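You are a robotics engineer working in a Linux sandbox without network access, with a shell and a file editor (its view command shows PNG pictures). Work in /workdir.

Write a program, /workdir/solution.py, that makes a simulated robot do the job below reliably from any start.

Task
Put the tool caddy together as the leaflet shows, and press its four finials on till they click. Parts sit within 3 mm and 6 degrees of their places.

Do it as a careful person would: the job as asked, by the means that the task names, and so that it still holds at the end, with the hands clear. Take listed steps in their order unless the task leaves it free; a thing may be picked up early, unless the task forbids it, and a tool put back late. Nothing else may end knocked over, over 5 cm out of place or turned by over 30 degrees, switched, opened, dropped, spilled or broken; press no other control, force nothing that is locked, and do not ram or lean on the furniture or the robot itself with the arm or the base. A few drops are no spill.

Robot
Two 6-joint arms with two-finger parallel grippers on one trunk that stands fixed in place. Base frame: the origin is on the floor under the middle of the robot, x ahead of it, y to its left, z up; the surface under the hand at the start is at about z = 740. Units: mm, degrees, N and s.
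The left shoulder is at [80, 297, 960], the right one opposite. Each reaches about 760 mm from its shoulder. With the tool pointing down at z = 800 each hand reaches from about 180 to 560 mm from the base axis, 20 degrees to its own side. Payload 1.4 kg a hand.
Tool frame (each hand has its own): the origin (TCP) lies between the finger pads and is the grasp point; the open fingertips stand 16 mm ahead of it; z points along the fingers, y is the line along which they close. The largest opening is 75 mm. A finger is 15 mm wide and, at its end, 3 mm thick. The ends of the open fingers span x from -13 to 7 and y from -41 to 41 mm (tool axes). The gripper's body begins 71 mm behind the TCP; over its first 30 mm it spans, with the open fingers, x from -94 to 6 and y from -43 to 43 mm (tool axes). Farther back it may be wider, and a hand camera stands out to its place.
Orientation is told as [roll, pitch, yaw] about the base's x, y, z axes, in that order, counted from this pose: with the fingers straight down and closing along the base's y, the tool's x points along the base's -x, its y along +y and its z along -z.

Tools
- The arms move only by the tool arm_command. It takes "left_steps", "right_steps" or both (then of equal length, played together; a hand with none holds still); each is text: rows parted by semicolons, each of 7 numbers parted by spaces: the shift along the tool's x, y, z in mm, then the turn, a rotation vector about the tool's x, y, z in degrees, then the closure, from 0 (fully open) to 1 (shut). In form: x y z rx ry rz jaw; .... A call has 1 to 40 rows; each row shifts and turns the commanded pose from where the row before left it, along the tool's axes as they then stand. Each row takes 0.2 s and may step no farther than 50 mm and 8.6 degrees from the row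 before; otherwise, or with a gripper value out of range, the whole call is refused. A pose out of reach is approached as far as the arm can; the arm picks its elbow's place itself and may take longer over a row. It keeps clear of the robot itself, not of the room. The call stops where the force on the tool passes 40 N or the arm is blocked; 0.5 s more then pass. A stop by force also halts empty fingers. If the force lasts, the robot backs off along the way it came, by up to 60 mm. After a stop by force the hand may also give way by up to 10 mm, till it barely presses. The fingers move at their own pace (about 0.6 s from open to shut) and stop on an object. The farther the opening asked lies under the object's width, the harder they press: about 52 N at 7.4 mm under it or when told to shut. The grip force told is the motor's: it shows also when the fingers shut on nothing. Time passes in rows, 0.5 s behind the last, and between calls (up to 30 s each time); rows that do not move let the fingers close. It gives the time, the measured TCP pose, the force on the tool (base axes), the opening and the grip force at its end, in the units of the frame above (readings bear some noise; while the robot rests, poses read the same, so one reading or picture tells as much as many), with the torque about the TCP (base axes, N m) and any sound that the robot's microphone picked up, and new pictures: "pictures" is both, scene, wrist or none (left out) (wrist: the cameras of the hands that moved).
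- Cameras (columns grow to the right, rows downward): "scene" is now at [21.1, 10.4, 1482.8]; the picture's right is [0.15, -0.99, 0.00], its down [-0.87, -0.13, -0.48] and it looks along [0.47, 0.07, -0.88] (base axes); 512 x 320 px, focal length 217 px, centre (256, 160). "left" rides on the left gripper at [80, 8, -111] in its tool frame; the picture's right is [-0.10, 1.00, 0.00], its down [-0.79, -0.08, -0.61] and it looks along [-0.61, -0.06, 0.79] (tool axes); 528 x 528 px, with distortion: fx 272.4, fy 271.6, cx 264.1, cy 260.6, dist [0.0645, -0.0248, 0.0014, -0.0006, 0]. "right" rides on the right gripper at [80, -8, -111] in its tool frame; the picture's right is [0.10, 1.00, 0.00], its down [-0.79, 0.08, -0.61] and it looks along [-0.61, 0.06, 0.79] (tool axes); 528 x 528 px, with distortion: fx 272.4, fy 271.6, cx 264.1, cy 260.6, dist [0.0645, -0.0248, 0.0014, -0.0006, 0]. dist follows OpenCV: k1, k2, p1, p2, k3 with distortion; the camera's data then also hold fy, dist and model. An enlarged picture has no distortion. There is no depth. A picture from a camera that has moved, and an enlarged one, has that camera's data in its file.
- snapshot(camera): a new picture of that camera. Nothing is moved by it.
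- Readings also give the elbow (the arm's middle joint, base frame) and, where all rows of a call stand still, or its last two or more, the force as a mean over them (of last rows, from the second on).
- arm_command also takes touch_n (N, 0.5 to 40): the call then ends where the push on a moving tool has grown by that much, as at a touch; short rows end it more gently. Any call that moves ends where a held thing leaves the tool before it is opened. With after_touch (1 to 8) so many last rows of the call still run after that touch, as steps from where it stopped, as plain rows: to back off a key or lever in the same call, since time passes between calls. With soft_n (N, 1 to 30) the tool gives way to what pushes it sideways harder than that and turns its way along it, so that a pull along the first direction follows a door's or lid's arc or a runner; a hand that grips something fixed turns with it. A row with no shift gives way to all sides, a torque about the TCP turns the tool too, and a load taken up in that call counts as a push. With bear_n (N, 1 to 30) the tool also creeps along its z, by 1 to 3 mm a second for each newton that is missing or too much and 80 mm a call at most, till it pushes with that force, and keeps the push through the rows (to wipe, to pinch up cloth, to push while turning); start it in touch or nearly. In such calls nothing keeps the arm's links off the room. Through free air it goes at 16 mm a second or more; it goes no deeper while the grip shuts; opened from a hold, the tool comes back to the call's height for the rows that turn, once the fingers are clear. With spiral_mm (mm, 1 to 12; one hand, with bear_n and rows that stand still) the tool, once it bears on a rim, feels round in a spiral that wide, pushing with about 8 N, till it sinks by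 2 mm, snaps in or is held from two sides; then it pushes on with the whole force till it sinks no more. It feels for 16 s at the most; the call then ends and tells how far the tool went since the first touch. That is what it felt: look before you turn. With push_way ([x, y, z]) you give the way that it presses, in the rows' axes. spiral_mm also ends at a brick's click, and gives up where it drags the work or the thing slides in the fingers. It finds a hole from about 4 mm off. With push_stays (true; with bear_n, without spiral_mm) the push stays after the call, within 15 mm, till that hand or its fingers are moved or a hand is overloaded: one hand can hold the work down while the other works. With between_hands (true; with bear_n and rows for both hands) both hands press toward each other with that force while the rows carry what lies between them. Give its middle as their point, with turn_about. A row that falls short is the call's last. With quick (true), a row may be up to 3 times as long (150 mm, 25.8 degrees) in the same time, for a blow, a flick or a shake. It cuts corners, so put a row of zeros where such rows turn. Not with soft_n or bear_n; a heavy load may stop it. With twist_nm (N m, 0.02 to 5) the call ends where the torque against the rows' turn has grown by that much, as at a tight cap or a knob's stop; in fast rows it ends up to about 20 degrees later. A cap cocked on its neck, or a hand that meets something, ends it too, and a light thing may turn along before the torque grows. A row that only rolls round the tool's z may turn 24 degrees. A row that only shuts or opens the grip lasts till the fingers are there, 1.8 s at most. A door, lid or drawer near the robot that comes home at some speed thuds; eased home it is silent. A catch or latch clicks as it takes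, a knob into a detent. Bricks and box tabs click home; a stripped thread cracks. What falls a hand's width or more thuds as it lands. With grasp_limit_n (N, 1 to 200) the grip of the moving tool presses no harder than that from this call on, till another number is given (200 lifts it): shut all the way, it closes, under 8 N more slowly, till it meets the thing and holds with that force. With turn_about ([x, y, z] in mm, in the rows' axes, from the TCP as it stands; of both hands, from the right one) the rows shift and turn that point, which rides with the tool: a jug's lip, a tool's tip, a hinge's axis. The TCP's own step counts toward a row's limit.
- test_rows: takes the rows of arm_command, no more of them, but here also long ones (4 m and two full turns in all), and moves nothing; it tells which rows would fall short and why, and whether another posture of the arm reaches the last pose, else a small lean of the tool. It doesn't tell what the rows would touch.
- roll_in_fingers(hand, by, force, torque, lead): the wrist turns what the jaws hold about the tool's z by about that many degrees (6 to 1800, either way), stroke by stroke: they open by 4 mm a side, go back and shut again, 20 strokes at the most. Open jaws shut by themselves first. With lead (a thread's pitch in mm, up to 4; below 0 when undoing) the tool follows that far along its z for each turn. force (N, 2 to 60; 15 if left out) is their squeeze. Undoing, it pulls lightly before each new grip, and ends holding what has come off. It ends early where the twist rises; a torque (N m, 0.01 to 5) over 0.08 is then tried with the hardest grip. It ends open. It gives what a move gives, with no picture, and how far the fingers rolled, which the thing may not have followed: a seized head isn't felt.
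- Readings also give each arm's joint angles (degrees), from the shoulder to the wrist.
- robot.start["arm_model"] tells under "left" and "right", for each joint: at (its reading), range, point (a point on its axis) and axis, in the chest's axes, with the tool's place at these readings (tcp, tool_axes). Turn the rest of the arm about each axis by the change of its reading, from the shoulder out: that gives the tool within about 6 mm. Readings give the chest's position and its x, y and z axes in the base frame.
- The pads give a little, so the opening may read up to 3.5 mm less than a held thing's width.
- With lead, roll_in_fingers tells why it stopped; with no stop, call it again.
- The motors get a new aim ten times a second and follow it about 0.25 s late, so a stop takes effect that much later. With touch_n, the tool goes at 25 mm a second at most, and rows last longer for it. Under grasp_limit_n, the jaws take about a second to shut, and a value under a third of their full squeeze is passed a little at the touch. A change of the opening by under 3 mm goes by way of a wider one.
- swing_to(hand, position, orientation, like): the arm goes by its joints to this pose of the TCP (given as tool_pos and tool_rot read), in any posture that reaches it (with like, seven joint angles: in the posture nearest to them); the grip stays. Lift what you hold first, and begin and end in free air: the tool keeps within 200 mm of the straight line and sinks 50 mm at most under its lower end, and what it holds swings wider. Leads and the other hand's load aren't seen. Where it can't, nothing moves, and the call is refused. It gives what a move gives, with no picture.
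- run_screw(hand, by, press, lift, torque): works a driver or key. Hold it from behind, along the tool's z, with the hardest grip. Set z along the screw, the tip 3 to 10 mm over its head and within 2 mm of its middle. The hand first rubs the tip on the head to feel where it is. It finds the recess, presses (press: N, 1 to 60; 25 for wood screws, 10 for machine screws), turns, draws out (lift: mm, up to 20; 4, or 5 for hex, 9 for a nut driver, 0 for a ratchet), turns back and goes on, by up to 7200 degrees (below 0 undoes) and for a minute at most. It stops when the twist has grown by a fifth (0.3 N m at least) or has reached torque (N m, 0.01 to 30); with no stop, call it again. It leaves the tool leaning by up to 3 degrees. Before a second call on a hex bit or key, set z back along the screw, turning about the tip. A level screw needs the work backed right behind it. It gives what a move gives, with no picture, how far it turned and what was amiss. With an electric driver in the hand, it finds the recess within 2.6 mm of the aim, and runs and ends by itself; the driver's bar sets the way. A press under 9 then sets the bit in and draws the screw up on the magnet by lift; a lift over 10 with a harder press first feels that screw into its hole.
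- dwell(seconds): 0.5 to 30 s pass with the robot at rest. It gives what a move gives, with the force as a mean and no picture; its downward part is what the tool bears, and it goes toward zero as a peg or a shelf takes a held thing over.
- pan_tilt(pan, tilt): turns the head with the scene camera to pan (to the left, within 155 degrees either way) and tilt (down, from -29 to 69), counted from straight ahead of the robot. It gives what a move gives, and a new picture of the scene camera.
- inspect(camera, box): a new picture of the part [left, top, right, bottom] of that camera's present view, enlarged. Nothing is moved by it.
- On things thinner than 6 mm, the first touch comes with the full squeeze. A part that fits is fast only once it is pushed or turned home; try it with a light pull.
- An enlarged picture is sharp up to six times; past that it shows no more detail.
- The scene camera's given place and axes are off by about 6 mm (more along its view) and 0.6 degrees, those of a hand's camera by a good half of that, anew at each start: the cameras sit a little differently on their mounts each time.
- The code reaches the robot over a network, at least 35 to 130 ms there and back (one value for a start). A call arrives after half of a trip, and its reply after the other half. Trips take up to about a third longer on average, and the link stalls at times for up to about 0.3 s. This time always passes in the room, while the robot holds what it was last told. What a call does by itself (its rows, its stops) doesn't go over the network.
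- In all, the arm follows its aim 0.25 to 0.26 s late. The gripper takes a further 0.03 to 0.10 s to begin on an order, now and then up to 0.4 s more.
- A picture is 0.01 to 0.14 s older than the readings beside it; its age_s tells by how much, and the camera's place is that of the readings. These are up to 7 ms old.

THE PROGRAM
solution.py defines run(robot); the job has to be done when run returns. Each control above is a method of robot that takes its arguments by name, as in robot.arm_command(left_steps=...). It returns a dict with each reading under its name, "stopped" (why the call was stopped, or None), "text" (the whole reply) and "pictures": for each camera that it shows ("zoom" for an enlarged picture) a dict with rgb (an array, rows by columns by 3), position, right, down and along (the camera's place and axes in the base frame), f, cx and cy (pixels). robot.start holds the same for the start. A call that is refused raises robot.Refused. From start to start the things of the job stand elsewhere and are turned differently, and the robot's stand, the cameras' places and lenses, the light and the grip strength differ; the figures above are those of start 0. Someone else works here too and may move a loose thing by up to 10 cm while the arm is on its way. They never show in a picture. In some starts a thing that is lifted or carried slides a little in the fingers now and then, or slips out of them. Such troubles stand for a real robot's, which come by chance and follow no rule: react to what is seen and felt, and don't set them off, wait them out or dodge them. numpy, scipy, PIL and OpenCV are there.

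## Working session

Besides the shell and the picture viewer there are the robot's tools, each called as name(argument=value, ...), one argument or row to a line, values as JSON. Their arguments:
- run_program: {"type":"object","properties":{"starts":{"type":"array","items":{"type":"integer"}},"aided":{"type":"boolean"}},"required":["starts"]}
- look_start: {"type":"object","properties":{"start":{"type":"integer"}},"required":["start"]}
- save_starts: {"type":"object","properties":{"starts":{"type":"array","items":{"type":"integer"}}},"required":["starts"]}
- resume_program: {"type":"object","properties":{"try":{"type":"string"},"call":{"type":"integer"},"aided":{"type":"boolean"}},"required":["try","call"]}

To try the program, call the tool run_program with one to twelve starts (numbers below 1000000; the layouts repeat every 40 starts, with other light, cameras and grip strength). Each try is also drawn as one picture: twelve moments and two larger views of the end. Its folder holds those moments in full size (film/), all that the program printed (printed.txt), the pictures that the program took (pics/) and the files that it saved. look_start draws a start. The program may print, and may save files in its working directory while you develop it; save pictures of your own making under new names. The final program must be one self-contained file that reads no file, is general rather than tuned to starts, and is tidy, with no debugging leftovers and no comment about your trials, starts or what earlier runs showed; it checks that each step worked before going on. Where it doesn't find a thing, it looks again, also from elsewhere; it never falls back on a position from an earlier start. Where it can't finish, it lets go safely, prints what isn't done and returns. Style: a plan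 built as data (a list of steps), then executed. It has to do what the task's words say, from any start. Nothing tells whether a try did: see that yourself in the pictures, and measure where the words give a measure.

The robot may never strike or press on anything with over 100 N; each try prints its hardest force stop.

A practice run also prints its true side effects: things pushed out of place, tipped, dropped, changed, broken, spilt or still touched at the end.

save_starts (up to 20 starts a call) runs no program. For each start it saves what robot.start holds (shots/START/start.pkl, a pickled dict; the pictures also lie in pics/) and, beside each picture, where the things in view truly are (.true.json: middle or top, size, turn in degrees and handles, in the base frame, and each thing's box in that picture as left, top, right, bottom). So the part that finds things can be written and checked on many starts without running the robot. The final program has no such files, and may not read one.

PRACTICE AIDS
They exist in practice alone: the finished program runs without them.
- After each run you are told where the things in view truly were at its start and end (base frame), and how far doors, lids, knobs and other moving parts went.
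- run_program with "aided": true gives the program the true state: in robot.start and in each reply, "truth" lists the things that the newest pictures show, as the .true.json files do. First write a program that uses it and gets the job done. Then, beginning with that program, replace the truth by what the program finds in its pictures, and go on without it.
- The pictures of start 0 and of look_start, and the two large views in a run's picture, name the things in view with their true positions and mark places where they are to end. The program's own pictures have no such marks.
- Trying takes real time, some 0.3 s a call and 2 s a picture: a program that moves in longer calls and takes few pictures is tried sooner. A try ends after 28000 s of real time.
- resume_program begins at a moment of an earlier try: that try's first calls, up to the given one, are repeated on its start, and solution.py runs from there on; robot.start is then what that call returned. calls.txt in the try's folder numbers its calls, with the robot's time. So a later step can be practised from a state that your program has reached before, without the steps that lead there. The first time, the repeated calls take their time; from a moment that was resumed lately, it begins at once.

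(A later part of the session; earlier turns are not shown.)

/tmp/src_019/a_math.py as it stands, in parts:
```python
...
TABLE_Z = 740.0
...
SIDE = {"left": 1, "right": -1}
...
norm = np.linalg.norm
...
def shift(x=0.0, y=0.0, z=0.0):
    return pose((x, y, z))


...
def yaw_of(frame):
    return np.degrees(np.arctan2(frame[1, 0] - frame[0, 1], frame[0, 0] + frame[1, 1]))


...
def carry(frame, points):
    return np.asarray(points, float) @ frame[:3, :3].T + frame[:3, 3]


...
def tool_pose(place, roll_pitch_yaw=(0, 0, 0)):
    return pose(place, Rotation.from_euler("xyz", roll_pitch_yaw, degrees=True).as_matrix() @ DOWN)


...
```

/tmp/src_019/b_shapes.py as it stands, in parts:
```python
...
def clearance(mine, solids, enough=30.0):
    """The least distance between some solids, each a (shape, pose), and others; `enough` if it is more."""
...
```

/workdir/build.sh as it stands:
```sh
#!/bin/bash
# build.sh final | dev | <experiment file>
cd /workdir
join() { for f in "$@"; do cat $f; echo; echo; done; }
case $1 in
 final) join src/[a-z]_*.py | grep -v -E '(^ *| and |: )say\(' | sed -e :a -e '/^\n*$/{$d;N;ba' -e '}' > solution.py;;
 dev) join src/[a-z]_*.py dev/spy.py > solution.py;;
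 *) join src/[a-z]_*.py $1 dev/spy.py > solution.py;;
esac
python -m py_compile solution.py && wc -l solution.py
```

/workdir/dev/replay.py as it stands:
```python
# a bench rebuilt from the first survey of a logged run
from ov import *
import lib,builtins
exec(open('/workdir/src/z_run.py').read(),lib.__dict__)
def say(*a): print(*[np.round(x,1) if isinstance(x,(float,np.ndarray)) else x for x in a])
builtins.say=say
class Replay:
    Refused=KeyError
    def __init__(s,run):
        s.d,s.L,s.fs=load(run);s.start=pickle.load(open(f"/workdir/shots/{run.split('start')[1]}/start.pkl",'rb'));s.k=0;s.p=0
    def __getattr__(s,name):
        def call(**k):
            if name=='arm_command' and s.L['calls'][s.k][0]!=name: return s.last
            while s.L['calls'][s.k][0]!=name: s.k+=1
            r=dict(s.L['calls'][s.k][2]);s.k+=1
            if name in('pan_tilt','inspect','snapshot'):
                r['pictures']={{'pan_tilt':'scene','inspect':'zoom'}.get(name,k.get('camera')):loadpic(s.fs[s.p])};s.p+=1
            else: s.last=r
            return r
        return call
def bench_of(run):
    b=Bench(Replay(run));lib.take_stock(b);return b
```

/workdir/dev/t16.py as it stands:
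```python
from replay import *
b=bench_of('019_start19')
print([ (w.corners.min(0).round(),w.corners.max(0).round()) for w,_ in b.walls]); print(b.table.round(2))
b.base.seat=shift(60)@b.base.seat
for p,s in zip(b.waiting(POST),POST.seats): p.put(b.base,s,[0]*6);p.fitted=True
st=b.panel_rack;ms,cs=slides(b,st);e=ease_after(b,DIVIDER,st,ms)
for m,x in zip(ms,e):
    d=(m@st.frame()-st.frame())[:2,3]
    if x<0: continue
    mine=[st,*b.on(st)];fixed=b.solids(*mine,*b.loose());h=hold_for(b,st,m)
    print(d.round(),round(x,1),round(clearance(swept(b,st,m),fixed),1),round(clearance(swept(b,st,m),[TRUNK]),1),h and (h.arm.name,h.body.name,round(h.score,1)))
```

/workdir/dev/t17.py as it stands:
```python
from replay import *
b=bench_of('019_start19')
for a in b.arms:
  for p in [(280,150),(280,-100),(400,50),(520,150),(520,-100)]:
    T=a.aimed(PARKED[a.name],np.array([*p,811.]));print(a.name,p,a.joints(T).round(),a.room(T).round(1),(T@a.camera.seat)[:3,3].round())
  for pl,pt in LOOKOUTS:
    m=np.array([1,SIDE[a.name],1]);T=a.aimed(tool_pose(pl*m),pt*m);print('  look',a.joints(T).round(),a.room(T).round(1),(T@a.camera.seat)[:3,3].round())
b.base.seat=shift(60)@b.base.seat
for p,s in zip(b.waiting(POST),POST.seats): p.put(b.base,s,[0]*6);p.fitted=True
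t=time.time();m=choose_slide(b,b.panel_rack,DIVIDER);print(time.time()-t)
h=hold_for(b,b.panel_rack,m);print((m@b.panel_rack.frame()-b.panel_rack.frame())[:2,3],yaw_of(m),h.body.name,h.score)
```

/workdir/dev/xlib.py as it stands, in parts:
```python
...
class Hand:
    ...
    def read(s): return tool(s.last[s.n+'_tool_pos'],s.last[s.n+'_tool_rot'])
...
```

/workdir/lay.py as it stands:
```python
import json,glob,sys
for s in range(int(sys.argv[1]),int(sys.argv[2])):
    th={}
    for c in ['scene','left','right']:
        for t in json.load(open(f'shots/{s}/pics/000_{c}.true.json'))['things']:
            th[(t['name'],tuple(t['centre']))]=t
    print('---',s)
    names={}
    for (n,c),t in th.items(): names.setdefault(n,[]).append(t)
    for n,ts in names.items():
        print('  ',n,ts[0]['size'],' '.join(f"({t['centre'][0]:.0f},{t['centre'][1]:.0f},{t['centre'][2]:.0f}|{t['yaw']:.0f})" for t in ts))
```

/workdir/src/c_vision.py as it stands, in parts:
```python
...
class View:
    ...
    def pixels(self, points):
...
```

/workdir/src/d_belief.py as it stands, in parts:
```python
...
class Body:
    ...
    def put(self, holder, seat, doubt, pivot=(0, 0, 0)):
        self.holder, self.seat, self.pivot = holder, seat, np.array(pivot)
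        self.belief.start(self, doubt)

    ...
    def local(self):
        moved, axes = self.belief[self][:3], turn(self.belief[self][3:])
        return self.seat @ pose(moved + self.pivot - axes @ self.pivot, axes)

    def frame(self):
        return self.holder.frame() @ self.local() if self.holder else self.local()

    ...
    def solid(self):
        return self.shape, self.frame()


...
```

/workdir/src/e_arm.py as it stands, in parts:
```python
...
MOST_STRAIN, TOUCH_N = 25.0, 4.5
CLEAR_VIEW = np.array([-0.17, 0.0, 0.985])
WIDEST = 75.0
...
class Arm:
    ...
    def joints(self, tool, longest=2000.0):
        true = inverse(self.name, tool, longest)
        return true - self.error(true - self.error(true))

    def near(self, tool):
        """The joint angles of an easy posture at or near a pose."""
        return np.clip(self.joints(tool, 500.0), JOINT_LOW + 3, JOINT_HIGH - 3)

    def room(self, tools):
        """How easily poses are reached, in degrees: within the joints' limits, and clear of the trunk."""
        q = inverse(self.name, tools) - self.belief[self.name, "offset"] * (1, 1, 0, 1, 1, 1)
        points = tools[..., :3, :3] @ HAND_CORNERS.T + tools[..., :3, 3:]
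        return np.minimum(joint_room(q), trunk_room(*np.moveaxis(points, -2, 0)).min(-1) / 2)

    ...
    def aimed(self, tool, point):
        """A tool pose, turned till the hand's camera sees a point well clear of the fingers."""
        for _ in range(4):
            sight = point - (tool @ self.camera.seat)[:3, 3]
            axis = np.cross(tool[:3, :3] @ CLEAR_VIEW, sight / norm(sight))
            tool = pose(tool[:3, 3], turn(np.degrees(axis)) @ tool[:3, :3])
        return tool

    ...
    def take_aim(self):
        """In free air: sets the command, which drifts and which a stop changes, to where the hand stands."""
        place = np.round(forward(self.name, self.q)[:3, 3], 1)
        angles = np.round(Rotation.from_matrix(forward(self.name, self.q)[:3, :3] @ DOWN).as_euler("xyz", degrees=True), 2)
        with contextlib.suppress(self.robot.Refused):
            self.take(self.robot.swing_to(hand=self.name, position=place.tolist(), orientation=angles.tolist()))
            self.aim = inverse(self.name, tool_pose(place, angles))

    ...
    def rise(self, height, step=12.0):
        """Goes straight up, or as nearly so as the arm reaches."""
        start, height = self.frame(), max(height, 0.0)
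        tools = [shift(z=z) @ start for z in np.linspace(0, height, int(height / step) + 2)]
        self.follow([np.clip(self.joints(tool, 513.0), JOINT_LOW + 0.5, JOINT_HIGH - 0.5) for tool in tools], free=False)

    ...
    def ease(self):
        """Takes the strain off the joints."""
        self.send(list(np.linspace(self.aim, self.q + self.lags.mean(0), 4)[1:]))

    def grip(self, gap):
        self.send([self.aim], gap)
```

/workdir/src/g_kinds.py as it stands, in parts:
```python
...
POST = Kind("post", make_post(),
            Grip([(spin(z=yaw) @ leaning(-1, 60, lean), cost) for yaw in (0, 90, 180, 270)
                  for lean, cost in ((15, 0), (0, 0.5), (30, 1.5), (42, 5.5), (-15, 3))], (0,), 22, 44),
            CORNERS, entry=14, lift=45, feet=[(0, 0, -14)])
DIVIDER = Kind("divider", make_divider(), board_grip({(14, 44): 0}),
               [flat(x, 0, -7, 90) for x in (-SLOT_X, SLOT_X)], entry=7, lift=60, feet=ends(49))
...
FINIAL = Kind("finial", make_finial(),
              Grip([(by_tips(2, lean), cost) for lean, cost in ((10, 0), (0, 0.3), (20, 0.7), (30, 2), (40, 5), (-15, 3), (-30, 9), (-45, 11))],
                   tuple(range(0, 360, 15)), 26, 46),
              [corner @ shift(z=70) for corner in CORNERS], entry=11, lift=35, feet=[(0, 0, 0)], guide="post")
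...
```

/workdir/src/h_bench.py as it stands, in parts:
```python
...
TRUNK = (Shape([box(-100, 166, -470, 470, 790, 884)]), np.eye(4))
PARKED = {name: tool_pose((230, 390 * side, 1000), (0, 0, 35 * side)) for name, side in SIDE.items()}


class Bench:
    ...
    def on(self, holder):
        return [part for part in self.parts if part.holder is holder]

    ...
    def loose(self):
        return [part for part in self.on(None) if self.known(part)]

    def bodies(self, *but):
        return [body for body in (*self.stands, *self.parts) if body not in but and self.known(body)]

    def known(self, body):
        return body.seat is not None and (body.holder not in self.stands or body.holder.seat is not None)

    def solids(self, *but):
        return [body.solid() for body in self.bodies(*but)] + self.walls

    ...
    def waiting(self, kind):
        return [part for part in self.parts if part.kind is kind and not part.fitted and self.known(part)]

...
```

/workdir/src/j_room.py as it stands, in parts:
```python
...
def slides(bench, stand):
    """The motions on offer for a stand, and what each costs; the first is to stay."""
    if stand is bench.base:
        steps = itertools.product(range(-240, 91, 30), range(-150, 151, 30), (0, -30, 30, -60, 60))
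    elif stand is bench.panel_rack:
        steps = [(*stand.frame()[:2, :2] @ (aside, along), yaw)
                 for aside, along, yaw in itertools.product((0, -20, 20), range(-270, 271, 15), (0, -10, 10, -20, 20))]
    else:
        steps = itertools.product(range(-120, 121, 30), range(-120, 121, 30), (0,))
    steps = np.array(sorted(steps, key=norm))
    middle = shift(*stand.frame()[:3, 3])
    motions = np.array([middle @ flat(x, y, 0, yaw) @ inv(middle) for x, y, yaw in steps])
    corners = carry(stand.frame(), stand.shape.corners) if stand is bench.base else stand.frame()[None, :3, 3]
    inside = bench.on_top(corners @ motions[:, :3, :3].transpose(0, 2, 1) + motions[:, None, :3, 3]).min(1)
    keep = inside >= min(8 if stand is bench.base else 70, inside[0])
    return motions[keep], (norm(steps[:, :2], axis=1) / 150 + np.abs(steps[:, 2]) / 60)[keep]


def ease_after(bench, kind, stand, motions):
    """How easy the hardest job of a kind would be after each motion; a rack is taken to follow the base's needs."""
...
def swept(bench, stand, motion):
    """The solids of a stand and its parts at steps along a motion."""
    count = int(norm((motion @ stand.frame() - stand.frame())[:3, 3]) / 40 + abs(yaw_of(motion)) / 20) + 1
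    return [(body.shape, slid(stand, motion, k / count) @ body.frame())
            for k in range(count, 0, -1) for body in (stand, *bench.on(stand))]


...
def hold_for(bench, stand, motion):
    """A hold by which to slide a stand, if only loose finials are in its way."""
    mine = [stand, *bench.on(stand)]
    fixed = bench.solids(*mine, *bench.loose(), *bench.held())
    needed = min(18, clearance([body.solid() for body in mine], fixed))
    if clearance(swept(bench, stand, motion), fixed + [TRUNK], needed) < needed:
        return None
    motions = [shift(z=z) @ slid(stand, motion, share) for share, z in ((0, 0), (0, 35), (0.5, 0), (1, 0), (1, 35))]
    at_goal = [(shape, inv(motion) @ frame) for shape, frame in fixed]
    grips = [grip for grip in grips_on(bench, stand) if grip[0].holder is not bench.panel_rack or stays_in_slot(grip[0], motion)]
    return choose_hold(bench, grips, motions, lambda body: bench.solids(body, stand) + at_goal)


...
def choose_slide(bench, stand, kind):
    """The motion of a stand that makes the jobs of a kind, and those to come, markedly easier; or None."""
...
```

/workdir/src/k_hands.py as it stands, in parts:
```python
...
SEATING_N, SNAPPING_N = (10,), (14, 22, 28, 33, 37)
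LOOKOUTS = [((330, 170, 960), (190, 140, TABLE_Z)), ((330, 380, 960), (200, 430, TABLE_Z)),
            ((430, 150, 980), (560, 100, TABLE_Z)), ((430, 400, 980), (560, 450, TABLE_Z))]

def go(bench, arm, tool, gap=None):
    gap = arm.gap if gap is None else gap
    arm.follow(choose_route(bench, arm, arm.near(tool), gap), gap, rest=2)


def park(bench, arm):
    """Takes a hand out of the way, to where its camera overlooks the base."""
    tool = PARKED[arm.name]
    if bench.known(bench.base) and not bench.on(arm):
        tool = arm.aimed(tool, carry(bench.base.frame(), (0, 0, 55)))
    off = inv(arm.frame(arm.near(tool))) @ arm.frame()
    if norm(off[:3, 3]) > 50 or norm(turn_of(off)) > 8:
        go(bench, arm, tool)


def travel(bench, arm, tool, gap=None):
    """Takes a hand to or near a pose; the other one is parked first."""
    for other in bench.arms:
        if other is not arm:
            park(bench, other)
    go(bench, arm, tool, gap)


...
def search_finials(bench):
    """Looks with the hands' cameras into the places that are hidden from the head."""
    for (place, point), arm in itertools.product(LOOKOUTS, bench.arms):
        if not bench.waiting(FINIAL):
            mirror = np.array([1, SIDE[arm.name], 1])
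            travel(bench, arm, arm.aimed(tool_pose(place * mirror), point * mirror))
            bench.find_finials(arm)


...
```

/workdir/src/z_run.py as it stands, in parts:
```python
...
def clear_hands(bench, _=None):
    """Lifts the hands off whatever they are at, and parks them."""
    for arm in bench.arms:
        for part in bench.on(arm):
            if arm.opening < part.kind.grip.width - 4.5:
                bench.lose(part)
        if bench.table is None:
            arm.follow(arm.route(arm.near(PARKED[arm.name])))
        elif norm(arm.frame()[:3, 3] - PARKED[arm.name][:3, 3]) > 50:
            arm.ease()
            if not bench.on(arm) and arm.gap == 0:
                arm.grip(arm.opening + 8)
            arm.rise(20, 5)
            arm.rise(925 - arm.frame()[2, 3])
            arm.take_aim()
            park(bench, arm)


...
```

View /workdir/start0/pics/000_scene.png

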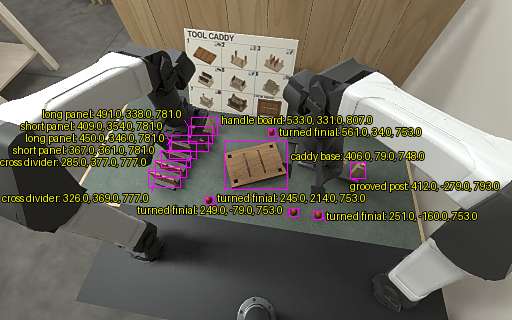

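```bash
cd /workdir/dev && cat lib.py | head -30; python t17.py 2>&1 | tail -32; python ../lay.py 0 1 2>/dev/null; cd .. ; python lay.py 0 20 | grep 'caddy base'
```

```text
import glob,pickle,time,json,sys
for _f in sorted(glob.glob('/workdir/src/[a-y]_*.py')): exec(compile(open(_f).read(),_f,'exec'))
np.set_printoptions(precision=2,suppress=True,linewidth=170)
def overlay(view,things,others=(),scale=2,col=(255,255,0),img=None,crop=None):
    if img is None: img=cv2.resize(np.clip(view.rgb,0,255).astype(np.uint8),None,fx=scale,fy=scale,interpolation=cv2.INTER_CUBIC)
    p,n=edge_samples(view,things,others)
    for u in view.pixels(p): cv2.circle(img,tuple(int(round(((a+.5)*scale-.5)*16)) for a in u),10,col,-1,cv2.LINE_AA,4)
    return img
def save(imgs,cols=3,path='/workdir/pics/m.png',scale=1):
    imgs=[cv2.resize(i,None,fx=scale,fy=scale,interpolation=cv2.INTER_AREA) if scale!=1 else i for i in imgs]
    h=max(i.shape[0] for i in imgs);w=max(i.shape[1] for i in imgs);cols=min(cols,len(imgs))
    W=np.zeros((h*((len(imgs)+cols-1)//cols),w*cols,3),np.uint8)
    for k,i in enumerate(imgs): W[k//cols*h:k//cols*h+i.shape[0],k%cols*w:k%cols*w+i.shape[1]]=i
    cv2.imwrite(path,W[...,::-1])
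def loadpic(path):
    p=json.load(open(path[:-4]+'.json'));p['rgb']=cv2.imread(path)[...,::-1].copy();return p
def truepose(t,z): return flat(t['centre'][0],t['centre'][1],z,t['yaw'])
def fit_params(make,p0,data,iters=6,reaches=(4,3,3,2,2,2),verbose=True):
    """data: list of [views(list of (view,others)), pose, basis]; joint fit of shape parameters and poses"""
    names=list(p0);p=np.array([p0[k] for k in names],float)
    am=[np.zeros(d[2].shape[1]) for d in data]
    for reach in reaches:
        sh=make(**dict(zip(names,p)))
        dE=[(make(**dict(zip(names,p+np.eye(len(p))[k]*.01))).edges-sh.edges)/.01 for k in range(len(p))]
        H=np.eye(len(p))*.3;g=np.zeros(len(p));sc=[];res=[]
        for i,(sights,T,basis) in enumerate(data):
            f=refine(sights,[(sh,T)],basis,am[i],(reach,reach))
            if not f.count: continue
            am[i]=f.amounts;P=f.motion@T;sc.append(f.score)
            A=[];Bm=[];o=[];w=[]
finial [ 283.7 -132.   740. ] 0.0
finial [ 235.2 -228.9  740. ] 0.0
left (280, 150) [-53.  17. 101. 102.  51. -42.] -13.7 [ 133.  452. 1073.]
left (280, -100) [-51.  33.  96. 116.  51. -54.] -27.7 [ 148.  484. 1055.]
left (400, 50) [-59.  19. 105. 106.  41. -59.] -17.1 [ 114.  452. 1038.]
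left (520, 150) [-67.   2. 118.  93.  31. -61.] -4.3 [  97.  416. 1014.]
left (520, -100) [-61.  23. 107. 111.  38. -71.] -22.3 [ 111.  454. 1020.]
  look [16. 38. 69. 99. 74. 10.] -10.2 [ 313.  199. 1092.]
  look [ -8.  34.  75.  96. 103.  -3.] -7.8 [ 307.  364. 1094.]
  look [ 20.   7. 101.  39.  89.  18.] 48.5 [ 307.  179. 1031.]
  look [-13.   5. 103.  40.  92. -12.] 47.3 [ 305.  392. 1034.]
right (280, 150) [-51.  35.  96. 118.  51. -56.] -29.1 [ 148. -487. 1051.]
right (280, -100) [-53.  22.  99. 107.  50. -46.] -18.0 [ 135. -462. 1067.]
right (400, 50) [-57.  26. 102. 112.  43. -63.] -22.9 [ 121. -464. 1036.]
right (520, 150) [-60.  25. 105. 113.  39. -72.] -24.3 [ 113. -458. 1019.]
right (520, -100) [-65.   8. 115.  98.  33. -65.] -9.7 [  99. -426. 1014.]
  look [16. 38. 70. 98. 74. 10.] -10.0 [ 312. -201. 1092.]
  look [ -8.  34.  76.  96. 103.  -4.] -7.6 [ 306. -365. 1094.]
  look [ 19.   7. 101.  39.  88.  18.] 48.9 [ 306. -180. 1030.]
  look [-13.   5. 103.  40.  92. -12.] 47.5 [ 304. -394. 1034.]
slide? panel rack now [-28.4  10.   10.   10. ] best [10. 10. 10. 10.] -45.3 -43.3
4.287576913833618
Traceback (most recent call last):
  File "/workdir/dev/t17.py", line 11, in <module>
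    h=hold_for(b,b.panel_rack,m);print((m@b.panel_rack.frame()-b.panel_rack.frame())[:2,3],yaw_of(m),h.body.name,h.score)
  File "/workdir/src/j_room.py", line 78, in hold_for
    if clearance(swept(bench, stand, motion), fixed + [TRUNK], needed) < needed:
                 ~~~~~^^^^^^^^^^^^^^^^^^^^^^
  File "/workdir/src/j_room.py", line 61, in swept
    count = int(norm((motion @ stand.frame() - stand.frame())[:3, 3]) / 40 + abs(yaw_of(motion)) / 20) + 1
                      ~~~~~~~^~~~~~~~~~~~~~~
ValueError: matmul: Input operand 0 does not have enough dimensions (has 0, gufunc core with signature (n?,k),(k,m?)->(n?,m?) requires 1)
   caddy base [204.0, 144.0, 16.0] (406,79,748|-66)
   caddy base [204.0, 144.0, 16.0] (424,135,748|151)
   caddy base [204.0, 144.0, 16.0] (432,107,748|14)
   caddy base [204.0, 144.0, 16.0] (520,26,748|34)
   caddy base [204.0, 144.0, 16.0] (517,2,748|16)
   caddy base [204.0, 144.0, 16.0] (331,149,748|-173)
   caddy base [204.0, 144.0, 16.0] (459,191,748|-172)
   caddy base [204.0, 144.0, 16.0] (358,35,748|-18)
   caddy base [204.0, 144.0, 16.0] (539,99,748|84)
   caddy base [204.0, 144.0, 16.0] (390,60,748|17)
   caddy base [204.0, 144.0, 16.0] (486,81,748|156)
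   caddy base [204.0, 144.0, 16.0] (339,101,748|-133)
   caddy base [204.0, 144.0, 16.0] (468,-19,748|152)
   caddy base [204.0, 144.0, 16.0] (479,15,748|-106)
   caddy base [204.0, 144.0, 16.0] (459,66,748|171)
   caddy base [204.0, 144.0, 16.0] (496,114,748|-163)
   caddy base [204.0, 144.0, 16.0] (461,59,748|93)
   caddy base [204.0, 144.0, 16.0] (269,133,748|30)
   caddy base [204.0, 144.0, 16.0] (363,55,748|145)
   caddy base [204.0, 144.0, 16.0] (281,77,748|-64)
```

```bash
cd /workdir/dev && cat > t18.py <<'E'
from replay import *
import lib
b=bench_of('019_start19')
a=b.arms[0]
for ang in (12,18,24):
 lib.CLEAR_VIEW=np.array([-np.sin(np.radians(ang)),0,np.cos(np.radians(ang))])
 for P in [(230,390,1000),(260,390,980),(280,380,980),(300,400,980),(280,360,1000)]:
  for yaw in (-30,-50,-70):
    r=[];
    for p in [(280,150),(280,-100),(400,50),(520,150),(520,-100)]:
        T=a.aimed(tool_pose(P,(0,0,yaw)),np.array([*p,811.]));r.append(a.room(T))
    T=a.aimed(tool_pose(P,(0,0,yaw)),np.array([400,50,811.]))
    print(ang,P,yaw,np.round(r),a.joints(T).round(),(T@a.camera.seat)[:3,3].round())
E
python t18.py | tail -45
```

```text
12 (230, 390, 1000) -30 [-19. -31. -20.  -6. -23.] [ -56.    9.  107.  109.   43. -113.] [148. 499. 992.]
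12 (230, 390, 1000) -50 [-20. -31. -20.  -7. -23.] [ -58.    5.  109.  109.   44. -130.] [165. 510. 989.]
12 (230, 390, 1000) -70 [-21. -31. -29. -25. -37.] [ -60.    2.  112.  109.   44. -147.] [184. 518. 990.]
12 (260, 390, 980) -30 [-19. -31. -17.   4. -19.] [ -51.   16.  104.  105.   41. -111.] [183. 502. 969.]
12 (260, 390, 980) -50 [-19. -30. -17.   1. -18.] [ -52.   13.  106.  105.   41. -126.] [201. 512. 964.]
12 (260, 390, 980) -70 [-19. -29. -25. -15. -32.] [ -53.   10.  109.  105.   42. -143.] [219. 519. 965.]
12 (280, 380, 980) -30 [-19. -31. -15.  12. -16.] [ -45.   18.  101.  103.   39. -105.] [206. 494. 971.]
12 (280, 380, 980) -50 [-19. -30. -14.  12. -15.] [ -46.   14.  104.  103.   40. -120.] [223. 504. 966.]
12 (280, 380, 980) -70 [-19. -29. -18.  -3. -26.] [ -47.   11.  107.  102.   40. -136.] [243. 511. 966.]
12 (300, 400, 980) -30 [-26. -37. -21.   6. -21.] [ -44.   27.   89.  109.   41. -106.] [231. 517. 972.]
12 (300, 400, 980) -50 [-26. -36. -20.   7. -19.] [ -45.   23.   92.  108.   41. -121.] [249. 526. 965.]
12 (300, 400, 980) -70 [-26. -34. -19.  -6. -26.] [ -46.   20.   96.  107.   42. -137.] [268. 532. 964.]
12 (280, 360, 1000) -30 [-16. -30. -12.  17. -14.] [-41.  10. 102. 100.  39. -95.] [ 204.  473. 1000.]
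12 (280, 360, 1000) -50 [-17. -30. -12.  17. -13.] [ -42.    6.  105.  100.   39. -111.] [222. 483. 995.]
12 (280, 360, 1000) -70 [-17. -29. -11.  12. -18.] [ -43.    3.  108.  100.   39. -127.] [241. 491. 995.]
18 (230, 390, 1000) -30 [-18. -29. -17.  -1. -20.] [ -52.    6.  105.  106.   48. -107.] [ 156.  504. 1009.]
18 (230, 390, 1000) -50 [-17. -28. -16.   1. -18.] [ -54.    1.  108.  104.   48. -121.] [ 169.  512. 1007.]
18 (230, 390, 1000) -70 [-16. -27. -19.  -8. -26.] [ -56.   -4.  112.  103.   47. -137.] [ 182.  518. 1009.]
18 (260, 390, 980) -30 [-18. -29. -14.   8. -15.] [ -47.   14.  102.  103.   46. -105.] [192. 508. 985.]
18 (260, 390, 980) -50 [-16. -27. -12.  11. -12.] [ -48.    9.  106.  100.   45. -118.] [205. 515. 982.]
18 (260, 390, 980) -70 [-14. -25. -15.   1. -21.] [ -50.    4.  110.   98.   45. -133.] [219. 520. 983.]
18 (280, 380, 980) -30 [-18. -30. -13.  14. -13.] [ -42.   16.   99.  101.   45. -100.] [215. 500. 987.]
18 (280, 380, 980) -50 [-16. -27. -10.  17.  -9.] [ -42.   11.  103.   98.   44. -113.] [228. 506. 984.]
18 (280, 380, 980) -70 [-15. -25.  -8.  12. -14.] [ -44.    6.  107.   96.   44. -126.] [243. 511. 985.]
18 (300, 400, 980) -30 [-26. -36. -19.   8. -18.] [ -41.   26.   87.  107.   46. -102.] [241. 523. 987.]
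18 (300, 400, 980) -50 [-23. -33. -16.  12. -14.] [ -42.   20.   92.  104.   46. -115.] [255. 529. 983.]
18 (300, 400, 980) -70 [-21. -30. -13.   7. -15.] [ -43.   15.   97.  101.   45. -128.] [269. 533. 983.]
18 (280, 360, 1000) -30 [-17. -29. -11.  17. -11.] [-37.   9.  99.  99.  45. -91.] [ 213.  478. 1016.]
18 (280, 360, 1000) -50 [-15. -27.  -8.  20.  -8.] [ -38.    4.  103.   96.   45. -103.] [ 227.  485. 1013.]
18 (280, 360, 1000) -70 [-13. -25.  -6.  23.  -5.] [ -39.   -1.  108.   94.   44. -117.] [ 241.  490. 1014.]
24 (230, 390, 1000) -30 [-16. -27. -14.   3. -16.] [ -48.    4.  104.  103.   53. -102.] [ 164.  507. 1025.]
24 (230, 390, 1000) -50 [-13. -25. -11.   6. -13.] [ -49.   -3.  108.  100.   52. -113.] [ 173.  512. 1025.]
24 (230, 390, 1000) -70 [-11. -22.  -9.   7. -16.] [ -51.   -9.  113.   97.   51. -126.] [ 182.  515. 1027.]
24 (260, 390, 980) -30 [-16. -27. -12.  10. -12.] [ -43.   12.  100.  100.   51. -100.] [ 201.  511. 1001.]
24 (260, 390, 980) -50 [-13. -23.  -8.  15.  -8.] [ -44.    5.  105.   96.   51. -111.] [ 210.  515. 1001.]
24 (260, 390, 980) -70 [-10. -20.  -5.  14. -10.] [ -45.   -1.  111.   92.   49. -123.] [ 219.  518. 1002.]
24 (280, 380, 980) -30 [-18. -28. -11.  14. -10.] [-38.  15.  97.  99.  50. -95.] [ 225.  503. 1004.]
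24 (280, 380, 980) -50 [-14. -24.  -6.  20.  -5.] [ -38.    8.  102.   95.   50. -106.] [ 234.  507. 1003.]
24 (280, 380, 980) -70 [-10. -20.  -2.  23.  -3.] [ -40.    1.  108.   90.   49. -117.] [ 244.  510. 1004.]
24 (300, 400, 980) -30 [-25. -34. -17.   9. -15.] [-37.  24.  85. 106.  52. -98.] [ 252.  526. 1003.]
24 (300, 400, 980) -50 [-21. -29. -12.  15.  -9.] [ -38.   17.   92.  100.   52. -109.] [ 261.  529. 1001.]
24 (300, 400, 980) -70 [-16. -25.  -7.  17.  -6.] [ -40.   11.   98.   95.   50. -120.] [ 271.  532. 1002.]
24 (280, 360, 1000) -30 [-17. -28. -10.  16.  -9.] [-33.   9.  97.  98.  51. -86.] [ 223.  480. 1033.]
24 (280, 360, 1000) -50 [-14. -24.  -5.  21.  -4.] [-33.   2. 102.  93.  51. -97.] [ 233.  484. 1031.]
24 (280, 360, 1000) -70 [-10. -20.  -1.  26.   1.] [ -34.   -5.  108.   89.   51. -108.] [ 242.  487. 1033.]
```

```bash
cd /workdir/dev && python t16.py 2>&1 | tail -60; cd ..; python lay.py 19 20; ls runs/019_start19 runs/019_start19/pics | head -30
```

```text
[219.  50.] 10.0 -66.8 22.5 None
[219.  50.] 10.0 -81.7 18.6 None
[219.  50.] 10.0 -48.0 16.2 None
[219.  50.] 10.0 -92.5 20.0 None
[219.  50.] 10.0 -39.4 18.7 None
[215.  70.] 10.0 -46.9 22.5 None
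[224.  31.] 10.0 -82.2 22.5 None
[215.  70.] 10.0 -66.1 18.5 None
[215.  70.] 10.0 -31.5 15.6 None
[224.  31.] 10.0 -93.1 18.7 None
[224.  31.] 10.0 -67.9 19.0 None
[215.  70.] 10.0 -77.9 19.9 None
[215.  70.] 10.0 -24.2 16.9 None
[224.  31.] 10.0 -105.7 20.1 None
[224.  31.] 10.0 -59.3 19.3 None
[234.  54.] 10.0 -68.6 25.0 None
[234.  54.] 10.0 -83.5 20.7 None
[234.  54.] 10.0 -49.8 17.6 None
[234.  54.] 10.0 -92.5 22.1 None
[234.  54.] 10.0 -41.2 19.9 None
[229.  73.] 10.0 -48.8 19.2 None
[238.  34.] 10.0 -84.1 19.2 None
[229.  73.] 10.0 -67.9 20.7 None
[229.  73.] 10.0 -34.4 17.7 None
[238.  34.] 10.0 -94.9 20.8 None
[238.  34.] 10.0 -69.7 19.1 None
[229.  73.] 10.0 -79.7 17.4 None
[229.  73.] 10.0 -26.0 16.1 None
[238.  34.] 10.0 -107.5 17.6 None
[238.  34.] 10.0 -61.1 17.2 None
[248.  57.] 10.0 -70.4 21.4 None
[248.  57.] 10.0 -84.4 22.9 None
[248.  57.] 10.0 -51.6 19.8 None
[248.  57.] 10.0 -93.4 19.4 None
[248.  57.] 10.0 -43.0 18.5 None
[244.  77.] 10.0 -50.6 21.4 None
[253.  38.] 10.0 -84.4 21.4 None
[244.  77.] 10.0 -69.7 22.8 None
[244.  77.] 10.0 -35.2 19.9 None
[253.  38.] 10.0 -96.7 22.9 None
[253.  38.] 10.0 -71.5 19.7 None
[244.  77.] 10.0 -81.5 19.3 None
[244.  77.] 10.0 -27.4 16.4 None
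[253.  38.] 10.0 -108.8 19.5 None
[253.  38.] 10.0 -62.9 19.1 None
[263.  61.] 10.0 -72.2 23.5 None
[263.  61.] 10.0 -84.4 20.0 None
[263.  61.] 10.0 -53.4 17.3 None
[263.  61.] 10.0 -95.2 21.3 None
[263.  61.] 10.0 -44.8 18.9 None
[268.  41.] 10.0 -84.4 23.5 None
[259.  80.] 10.0 -52.4 23.5 None
[268.  41.] 10.0 -98.5 20.1 None
[268.  41.] 10.0 -73.3 18.3 None
[259.  80.] 10.0 -71.5 20.0 None
[259.  80.] 10.0 -35.3 17.4 None
[268.  41.] 10.0 -108.8 21.4 None
[268.  41.] 10.0 -64.7 20.9 None
[259.  80.] 10.0 -83.3 21.2 None
[259.  80.] 10.0 -28.2 16.4 None
--- 19
   caddy base [204.0, 144.0, 16.0] (281,77,748|-64)
   grooved post [22.0, 22.0, 95.0] (382,-124,793|-77) (395,-181,793|-167) (407,-237,793|13) (420,-294,793|-77)
   cross divider [99.0, 6.0, 62.0] (176,304,777|-77) (217,313,777|-77)
   short panel [95.0, 6.0, 70.0] (258,323,781|-77) (299,332,781|-77)
   long panel [155.0, 6.0, 70.0] (340,341,781|-77) (381,351,781|-77)
   handle board [158.0, 6.0, 122.0] (422,360,807|-77)
   turned finial [26.0, 26.0, 25.0] (501,-172,753|179) (247,-231,753|-179) (296,-134,753|-149) (343,-387,753|17)
runs/019_start19:
calls.txt
film
film.png
log.pkl
log.txt
pics
printed.txt
solution.py

runs/019_start19/pics:
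000_left.json
000_left.png
000_right.json
000_right.png
000_scene.json
000_scene.png
004_scene.json
004_scene.png
005_zoom.json
005_zoom.png
006_zoom.json
006_zoom.png
007_zoom.json
007_zoom.png
008_zoom.json
008_zoom.png
009_zoom.json
009_zoom.png
010_zoom.json
```

```bash
cd /workdir/dev && cat > t16.py <<'E'
from replay import *
b=bench_of('019_start19')
for w,_ in b.walls: print(np.unique(w.corners[:,:2],axis=0).round().tolist())
b.base.seat=shift(60)@b.base.seat
for p,s in zip(b.waiting(POST),POST.seats): p.put(b.base,s,[0]*6);p.fitted=True
st=b.panel_rack;ms,cs=slides(b,st);e=ease_after(b,DIVIDER,st,ms)
n=0
for m,x in zip(ms,e):
    d=(m@st.frame()-st.frame())[:2,3]
    if x<-15 or norm(d)>95: continue
    mine=[st,*b.on(st)];fixed=b.solids(*mine,*b.loose());h=hold_for(b,st,m)
    print(d.round(),round(yaw_of(m)),round(x,1),round(clearance(swept(b,st,m),b.walls),1),round(clearance(swept(b,st,m),fixed),1),round(clearance(swept(b,st,m),[TRUNK]),1),h and (h.arm.name,h.body.name,round(h.score,1)))
print(clearance([x.solid() for x in mine],b.walls),clearance([x.solid() for x in mine],[TRUNK]))
E
python t16.py | tail -50; cd ..; python - <<'E'
import cv2,numpy as np
I=[cv2.imread(f'runs/019_start19/pics/00{k}_zoom.png') for k in (5,6,7,8)]
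print([i.shape for i in I])
cv2.imwrite('pics/m.png',np.vstack([cv2.resize(I[1],(900,int(900*I[1].shape[0]/I[1].shape[1]))),cv2.resize(I[3],(900,int(900*I[3].shape[0]/I[3].shape[1])))]))
E
```

```text
[48. -9.] 10 3.2 8.2 8.2 10.0 None
[39. 30.] 20 3.0 25.6 25.6 -0.0 None
[48. -9.] -20 -11.7 12.6 12.6 7.0 None
[48. -9.] 20 3.2 8.5 8.5 3.0 None
[58. 13.] 0 2.9 0.5 0.5 15.0 None
[58. 13.] -10 -8.2 1.6 1.6 8.3 None
[58. 13.] 10 4.5 -0.3 -0.3 6.8 None
[58. 13.] -20 -0.4 5.3 5.3 10.8 None
[58. 13.] 20 6.0 3.3 3.3 5.4 None
[54. 33.] 0 -0.1 8.2 8.2 15.0 None
[63. -6.] 0 5.1 -5.7 -5.7 19.6 None
[54. 33.] -10 -10.4 7.7 7.7 7.5 None
[54. 33.] 10 3.1 5.9 5.9 5.3 None
[63. -6.] -10 2.4 -4.1 -4.1 10.5 None
[63. -6.] 10 6.7 -6.3 -6.3 7.9 None
[54. 33.] -20 -9.0 12.2 12.2 9.3 None
[54. 33.] 20 3.8 19.3 19.3 4.8 None
[63. -6.] -20 3.2 -1.5 -1.5 12.0 None
[63. -6.] 20 8.1 -5.8 -5.8 7.8 None
[73. 17.] 0 9.8 -10.9 -10.9 22.5 None
[73. 17.] -10 7.1 -12.7 -12.7 13.3 None
[73. 17.] 10 9.7 -14.6 -14.6 11.6 None
[73. 17.] -20 8.0 -8.7 -8.7 15.7 None
[73. 17.] 20 9.6 -3.3 -3.3 10.4 None
[69. 36.] 0 7.7 -4.5 -4.5 22.5 None
[78. -3.] 0 10.0 -20.0 -20.0 22.5 None
[69. 36.] -10 5.0 -6.6 -6.6 12.4 None
[69. 36.] 10 9.3 -4.7 -4.7 10.1 None
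[78. -3.] -10 9.3 -18.5 -18.5 13.7 None
[78. -3.] 10 10.0 -20.7 -20.7 12.9 None
[69. 36.] -20 5.9 -1.8 -1.8 14.2 None
[69. 36.] 20 9.4 9.5 9.5 9.7 None
[78. -3.] -20 10.0 -15.3 -15.3 17.0 None
[78. -3.] 20 10.0 -20.1 -20.1 11.0 None
[88. 20.] 0 10.0 -24.8 -24.8 15.0 None
[88. 20.] -10 10.0 -20.0 -20.0 18.3 None
[88. 20.] 10 10.0 -28.4 -28.4 16.5 None
[88. 20.] -20 10.0 -20.0 -20.0 12.3 None
[88. 20.] 20 10.0 -7.5 -7.5 8.9 None
[83. 40.] 0 10.0 -18.8 -18.8 15.0 None
[92.  1.] 0 10.0 -30.3 -30.3 18.9 None
[83. 40.] -10 10.0 -17.1 -17.1 17.2 None
[83. 40.] 10 10.0 -8.9 -8.9 14.2 None
[92.  1.] -10 10.0 -21.1 -21.1 18.7 None
[92.  1.] 10 10.0 -35.0 -35.0 17.8 None
[83. 40.] -20 10.0 -15.6 -15.6 11.1 None
[83. 40.] 20 10.0 3.3 3.3 7.8 None
[92.  1.] -20 10.0 -20.0 -20.0 12.8 None
[92.  1.] 20 10.0 -25.5 -25.5 8.9 None
30.0 -11.848768651428685
[(320, 512, 3), (320, 512, 3), (320, 512, 3), (320, 512, 3)]
```

View /workdir/pics/m.png

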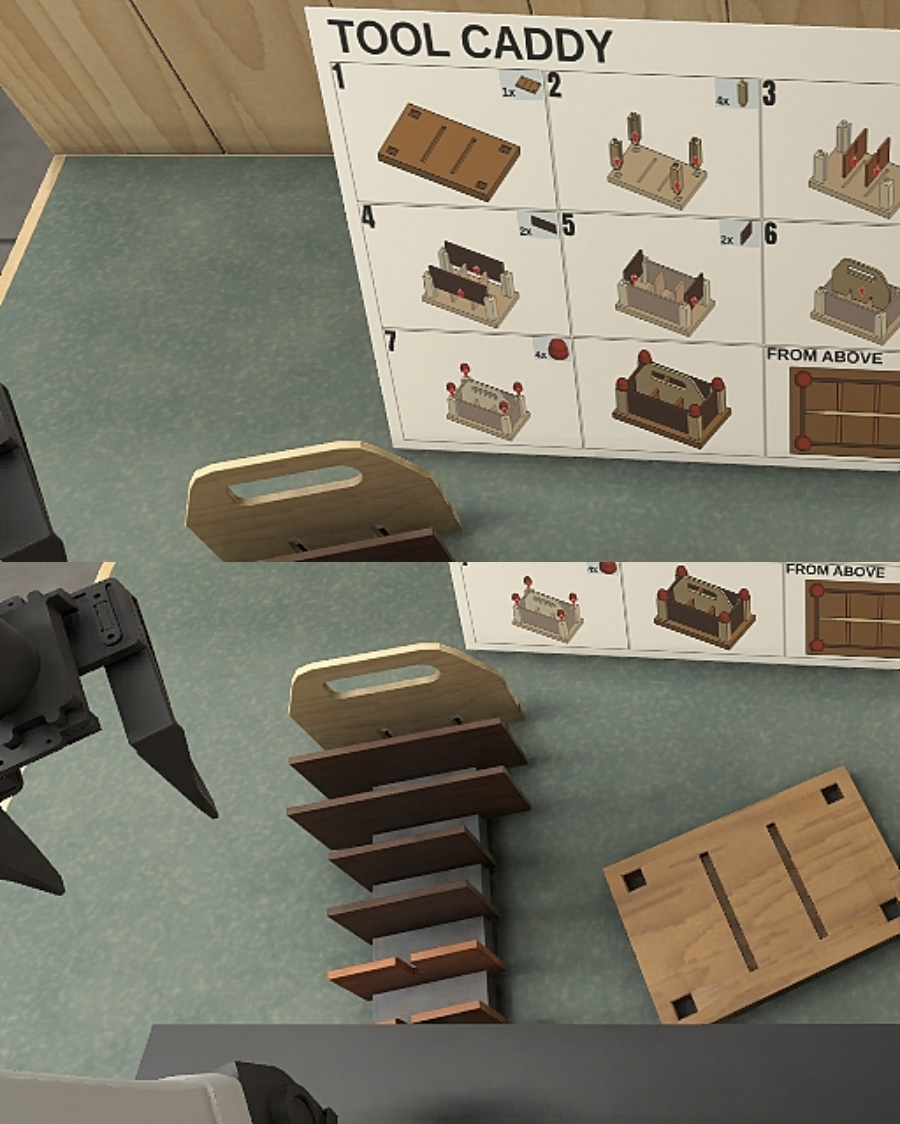

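```bash
cd /workdir && python - <<'E'
import re
def sub(f,a,b):
    s=open(f).read(); assert s.count(a)==1,(f,a,s.count(a)); open(f,'w').write(s.replace(a,b))
sub('src/j_room.py','''    needed = min(18, clearance([body.solid() for body in mine], fixed))
    if clearance(swept(bench, stand, motion), fixed + [TRUNK], needed) < needed:
        return None
''','''    now, on_the_way = [body.solid() for body in mine], swept(bench, stand, motion)
    for obstacles, wanted in ((bench.walls, 8), ([TRUNK], 8), (fixed[len(bench.walls):], 18)):
        needed = clearance(now, obstacles, wanted)
        if clearance(on_the_way, obstacles, needed) < needed:
            return None
''')
sub('src/h_bench.py','return [body.solid() for body in self.bodies(*but)] + self.walls','return self.walls + [body.solid() for body in self.bodies(*but)]')
sub('src/j_room.py','(0, -20, 20), range(-270, 271, 15)','(0, -20, 20), range(-270, 271, 15)')
sub('src/e_arm.py','CLEAR_VIEW = np.array([-0.17, 0.0, 0.985])','CLEAR_VIEW = np.array([-0.34, 0.0, 0.94])')
sub('src/h_bench.py','''for name, side in SIDE.items()}
''','''for name, side in SIDE.items()}
WATCHING = {name: tool_pose((255, 355 * side, 1000), (0, 0, -60 * side)) for name, side in SIDE.items()}
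''')
sub('src/k_hands.py','''LOOKOUTS = [((330, 170, 960), (190, 140, TABLE_Z)), ((330, 380, 960), (200, 430, TABLE_Z)),
            ((430, 150, 980), (560, 100, TABLE_Z)), ((430, 400, 980), (560, 450, TABLE_Z))]''','''LOOKOUTS = [(275, 120, -90), (275, 290, 90), (430, 150, 0), (430, 400, 0)]''')
sub('src/k_hands.py','''def park(bench, arm):
    """Takes a hand out of the way, to where its camera overlooks the base."""
    tool = PARKED[arm.name]
    if bench.known(bench.base) and not bench.on(arm):
        tool = arm.aimed(tool, carry(bench.base.frame(), (0, 0, 55)))
    off''','''def park(bench, arm, watching):
    """Takes a hand out of the way; if it is to watch, its camera overlooks the base."""
    tool = PARKED[arm.name]
    if watching and not bench.on(arm):
        tool = arm.aimed(WATCHING[arm.name], carry(bench.base.frame(), (0, 0, 55)))
    off''')
sub('src/k_hands.py','''            park(bench, other)''','''            park(bench, other, watching=True)''')
sub('src/k_hands.py','''    for (place, point), arm in itertools.product(LOOKOUTS, bench.arms):
        if not bench.waiting(FINIAL):
            mirror = np.array([1, SIDE[arm.name], 1])
            travel(bench, arm, arm.aimed(tool_pose(place * mirror), point * mirror))''','''    for (x, y, yaw), arm in itertools.product(LOOKOUTS, bench.arms):
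        if not bench.waiting(FINIAL):
            travel(bench, arm, tool_pose((x, y * SIDE[arm.name], 980), (0, 0, yaw * SIDE[arm.name])))''')
sub('src/z_run.py','''        elif norm(arm.frame()[:3, 3] - PARKED[arm.name][:3, 3]) > 50:
            arm.ease()
            if not bench.on(arm) and arm.gap == 0:
                arm.grip(arm.opening + 8)
            arm.rise(20, 5)
            arm.rise(925 - arm.frame()[2, 3])
            arm.take_aim()
            park(bench, arm)
''','''        elif arm.frame()[2, 3] < 950:
            arm.ease()
            if not bench.on(arm) and arm.gap == 0:
                arm.grip(arm.opening + 8)
            arm.rise(20, 5)
            arm.rise(925 - arm.frame()[2, 3])
            arm.take_aim()
    for arm in bench.arms:
        park(bench, arm, watching=False)
''')
E
cd dev; cat > t17.py <<'E'
from replay import *
b=bench_of('019_start19')
for a in b.arms:
  for p in [(280,150),(280,-100),(400,50),(520,150),(520,-100)]:
    P=np.array([*p,811.]);q=a.near(a.aimed(WATCHING[a.name],P));T=a.frame(q);a.lens.frame=T@a.camera.local()
    print(a.name,p,q.round(),T[:3,3].round(),a.lens.frame[:3,3].round(),a.lens.pixels(P).round(),a.lens.pixels(carry(T,(0,0,16))).round())
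  for x,y,yaw in LOOKOUTS:
    s=SIDE[a.name];T=tool_pose((x,y*s,980),(0,0,yaw*s));print('  look',a.joints(T).round(),a.room(T).round(1),(T@a.camera.seat)[:3,3].round())
b.base.seat=shift(60)@b.base.seat
for p,s in zip(b.waiting(POST),POST.seats): p.put(b.base,s,[0]*6);p.fitted=True
t=time.time();m=choose_slide(b,b.panel_rack,DIVIDER);print(time.time()-t)
h=hold_for(b,b.panel_rack,m);print((m@b.panel_rack.frame()-b.panel_rack.frame())[:2,3],yaw_of(m),h.body.name,h.score)
E
python t17.py | tail -22
```

```text
finial [ 235.2 -228.9  740. ] 0.0
left (280, 150) [ -29.    0.  103.   85.   59. -101.] [301. 380. 989.] [ 269.  496. 1039.] [210. 198.] [266. 234.]
left (280, -100) [ -36.   12.   99.   85.   52. -115.] [326. 409. 960.] [296. 532. 992.] [194. 245.] [266. 234.]
left (400, 50) [ -40.   -7.  112.   85.   46. -109.] [278. 375. 995.] [ 226.  492. 1018.] [245. 189.] [266. 234.]
left (520, 150) [-40. -34. 129.  68.  45. -87.] [ 255.  355. 1000.] [ 169.  450. 1023.] [275. 172.] [266. 234.]
left (520, -100) [ -47.   -8.  116.   85.   39. -115.] [276. 378. 993.] [214. 493. 999.] [249. 192.] [266. 234.]
  look [ 46.   8.  96.  76.  90. -44.] 12.0 [ 283.  200. 1091.]
  look [ -9. -12. 115.  77.  90.  81.] 11.3 [ 267.  210. 1091.]
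  look [20. 42. 47. 91. 90. 20.] -2.9 [ 350.  158. 1091.]
  look [-14.  37.  56.  87.  90. -14.] 0.5 [ 350.  408. 1091.]
right (280, 150) [ -37.   13.   99.   85.   52. -115.] [ 327. -412.  956.] [ 294. -541.  986.] [332. 248.] [259. 237.]
right (280, -100) [ -32.    4.  101.   85.   56. -108.] [ 312. -390.  982.] [ 280. -516. 1026.] [322. 214.] [259. 237.]
right (400, 50) [ -42.   -0.  109.   85.   45. -115.] [ 295. -392.  984.] [ 245. -517. 1003.] [297. 210.] [259. 237.]
right (520, 150) [ -47.   -5.  115.   85.   39. -115.] [ 281. -385.  988.] [ 217. -505.  993.] [284. 199.] [259. 237.]
right (520, -100) [-43. -27. 126.  75.  42. -96.] [ 255. -355. 1000.] [ 172. -462. 1016.] [250. 173.] [259. 237.]
  look [ 46.   8.  96.  76.  90. -44.] 12.0 [ 284. -200. 1090.]
  look [ -9. -12. 115.  77.  90.  81.] 11.3 [ 266. -210. 1090.]
  look [20. 42. 47. 91. 90. 20.] -2.9 [ 350. -159. 1090.]
  look [-14.  37.  56.  87.  90. -14.] 0.5 [ 350. -409. 1090.]
slide? panel rack now [-28.4  10.   10.   10. ] best [10. 10. 10. 10.] -45.3 16.1
3.0210211277008057
[68.6  36.32] 20.0 short panel 8.289553714769838
```

```bash
cd /workdir && python - <<'E'
def sub(f,a,b):
    s=open(f).read(); assert s.count(a)==1,(f,a,s.count(a)); open(f,'w').write(s.replace(a,b))
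sub('src/k_hands.py','''        go(bench, arm, tool)


def travel''','''        go(bench, arm, tool, None if bench.on(arm) else WIDEST)


def travel''')
sub('src/k_hands.py','SIDE[arm.name], 980)','SIDE[arm.name], 960)')
sub('src/h_bench.py','(255, 355 * side, 1000)','(255, 345 * side, 1000)')
E
./build.sh dev; cd dev; nproc; (for i in 0 1 2 3; do python fake.py $(seq $((i*5)) $((i*5+4))) > /tmp/f$i.txt & done; wait; cat /tmp/f[0-3].txt)
```

```text
1902 solution.py
2
0 | r13 r12 r11 l8/30 | l13 l12 | l12 l3/12 | l12 l11 | l12 | l12 l12 l10 l7/30 41s
1 | fin13>(255,0) [bas -60,-30,0 l:bas12] r12 r12 r11 r11 | l12 l12 | [pan -60,5,0 l:pan11] l12 l3/12 | l12 l12 | l11 | l12 l11 r11 r10 [pan 60,-5,0 l:pan12] 57s
2 | fin13>(380,-50) [pos -90,30,0 r:pos8] r13 l11 r11 l11 | l13 l13 | l12 l3/12 | l12 l11 | [pan -19,-16,0 l:pan12] l10 | l12 r12 r7/40 [pos 90,-30,0 r:pos12] [pan 19,16,0 l:pan12] 41s
3 | [bas -90,0,60 l:bas9] r12 r12 r11 r4/42 | l12 l12 | [pan -181,1,0 l:pan11] l10/24 l3/12 | l12 l10 | l10 | r12 r11 r11 l8/30 [pan 181,-1,0 l:pan11] 49s
4 | [bas -120,60,30 l:bas9] r12 r12 r11 r10/30 | l13 l13 | [pan -60,-6,0 l:pan11] l11 l3/12 | l12 l12 | l12 | l12 r12 r12 r7/40 [pan 60,6,0 l:pan12] 42s
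5 | r11 l11 r11 r10 | l13 l12 | l12 l3/12 | l12 l11 | l12 | l12 l12 r12 l11 43s
6 | [bas -120,-150,0 l:bas12] r12 r12 r11 r11 | l12 l12 | l12 l3/12 | l12 l12 | l12 | r12 r12 r11 fin3>(505,75) l12 53s
7 | r13 r13 r12 r11 | l13 l13 | [pan -59,9,0 l:pan11] l12 l3/12 | l12 l11 | l11 | l12 r12 r12 r11 [pan 59,-9,0 l:pan12] 41s
8 | fin13>(405,-200) fin13>(430,-275) [bas -150,-120,0 l:bas10] r12 r12 r11 r11 | l13 l12 | [pan -44,9,0 l:pan11] l10/24 l3/12 | l12 l11 | l11 | r12 r12 r11 r7/40 [pan 44,-9,0 l:pan12] 52s
9 | r13 r12 r11 [bas 0,-30,0 l:bas12] r11 | l12 l12 | l11 l3/0 | l12 l12 | [pan -45,-1,0 l:pan12] l12 | r12 l12 fin3>(255,-100) l12 fin1>(305,-150) l11 [pan 45,1,-0 l:pan12] 51s
10 | [bas -150,30,0 l:bas12] r13 r11 r11 r10 | l12 l12 | l12 l3/12 | l12 l10/0 | l12 | r11 r11 r10 l6/15 49s
11 | r12 r11 r10 r9/30 | l13 l13 | l11 l2/0 | l12 l9/0 | [pan -28,12,0 l:pan12] l11 | l11 r11 r11 r9/30 [pan 28,-12,0 l:pan12] 45s
12 | [bas -90,0,30 r:bas12] r12 r12 r11 r11 | l12 l12 | l10/24 l3/12 | l12 l11 | l12 | r12 r12 l12 r12 43s
13 | fin13>(305,200) [bas -90,0,0 l:bas12] r13 r13 r12 r11 | l13 l13 | l10/24 l3/12 | l12 l12 | [pan -30,5,0 l:pan12] l12 | l12 r12 r12 r11 [pan 30,-5,-0 l:pan12] 48s
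14 | [bas -90,-30,0 l:bas12] r12 r12 r12 r11 | l13 l13 | [pan -85,31,0 l:pan11] l12 l3/12 | l12 l11 | l11 | l12 r12 r12 r12 [pan 85,-31,0 l:pan12] 43s
15 | [bas -90,-120,60 l:bas12] r13 r13 r12 r11 | l12 l12 | [bas 0,30,0 l:div8] [pan -60,-6,0 l:pan11] l9/24 l3/12 | l12 l12 | l12 | r12 r11 r10 r10 [pan 60,6,0 l:pan12] 75s
16 | fin13>(355,-150) [bas -90,-30,0 l:bas12] r13 r12 r12 r11 | l13 l13 | l12 l3/12 | l12 l12 | l11 | r12 r12 r12 l7/40 46s
17 | [bas 60,-60,-30 l:bas12] r12 r11 r11 r11 | l13 l12 | l12 l3/12 | l12 l11 | l12 | r12 l12 r12 l10 41s
18 | r13 r11 r10 r9/0 | l12 l12 | l12 l3/12 | l12 l8/12 | l12 | l12 r11 fin-2>(255,-50) r11 42s
19 | [bas 60,0,0 l:bas10] r13 r12 r11 r11 | [pan 73,17,0 l:sho8] l12 l12 | l12 l3/12 | l12 l10 | l12 | l12 r12 r11 r11 [pan -73,-17,0 l:pan12] 35s
```

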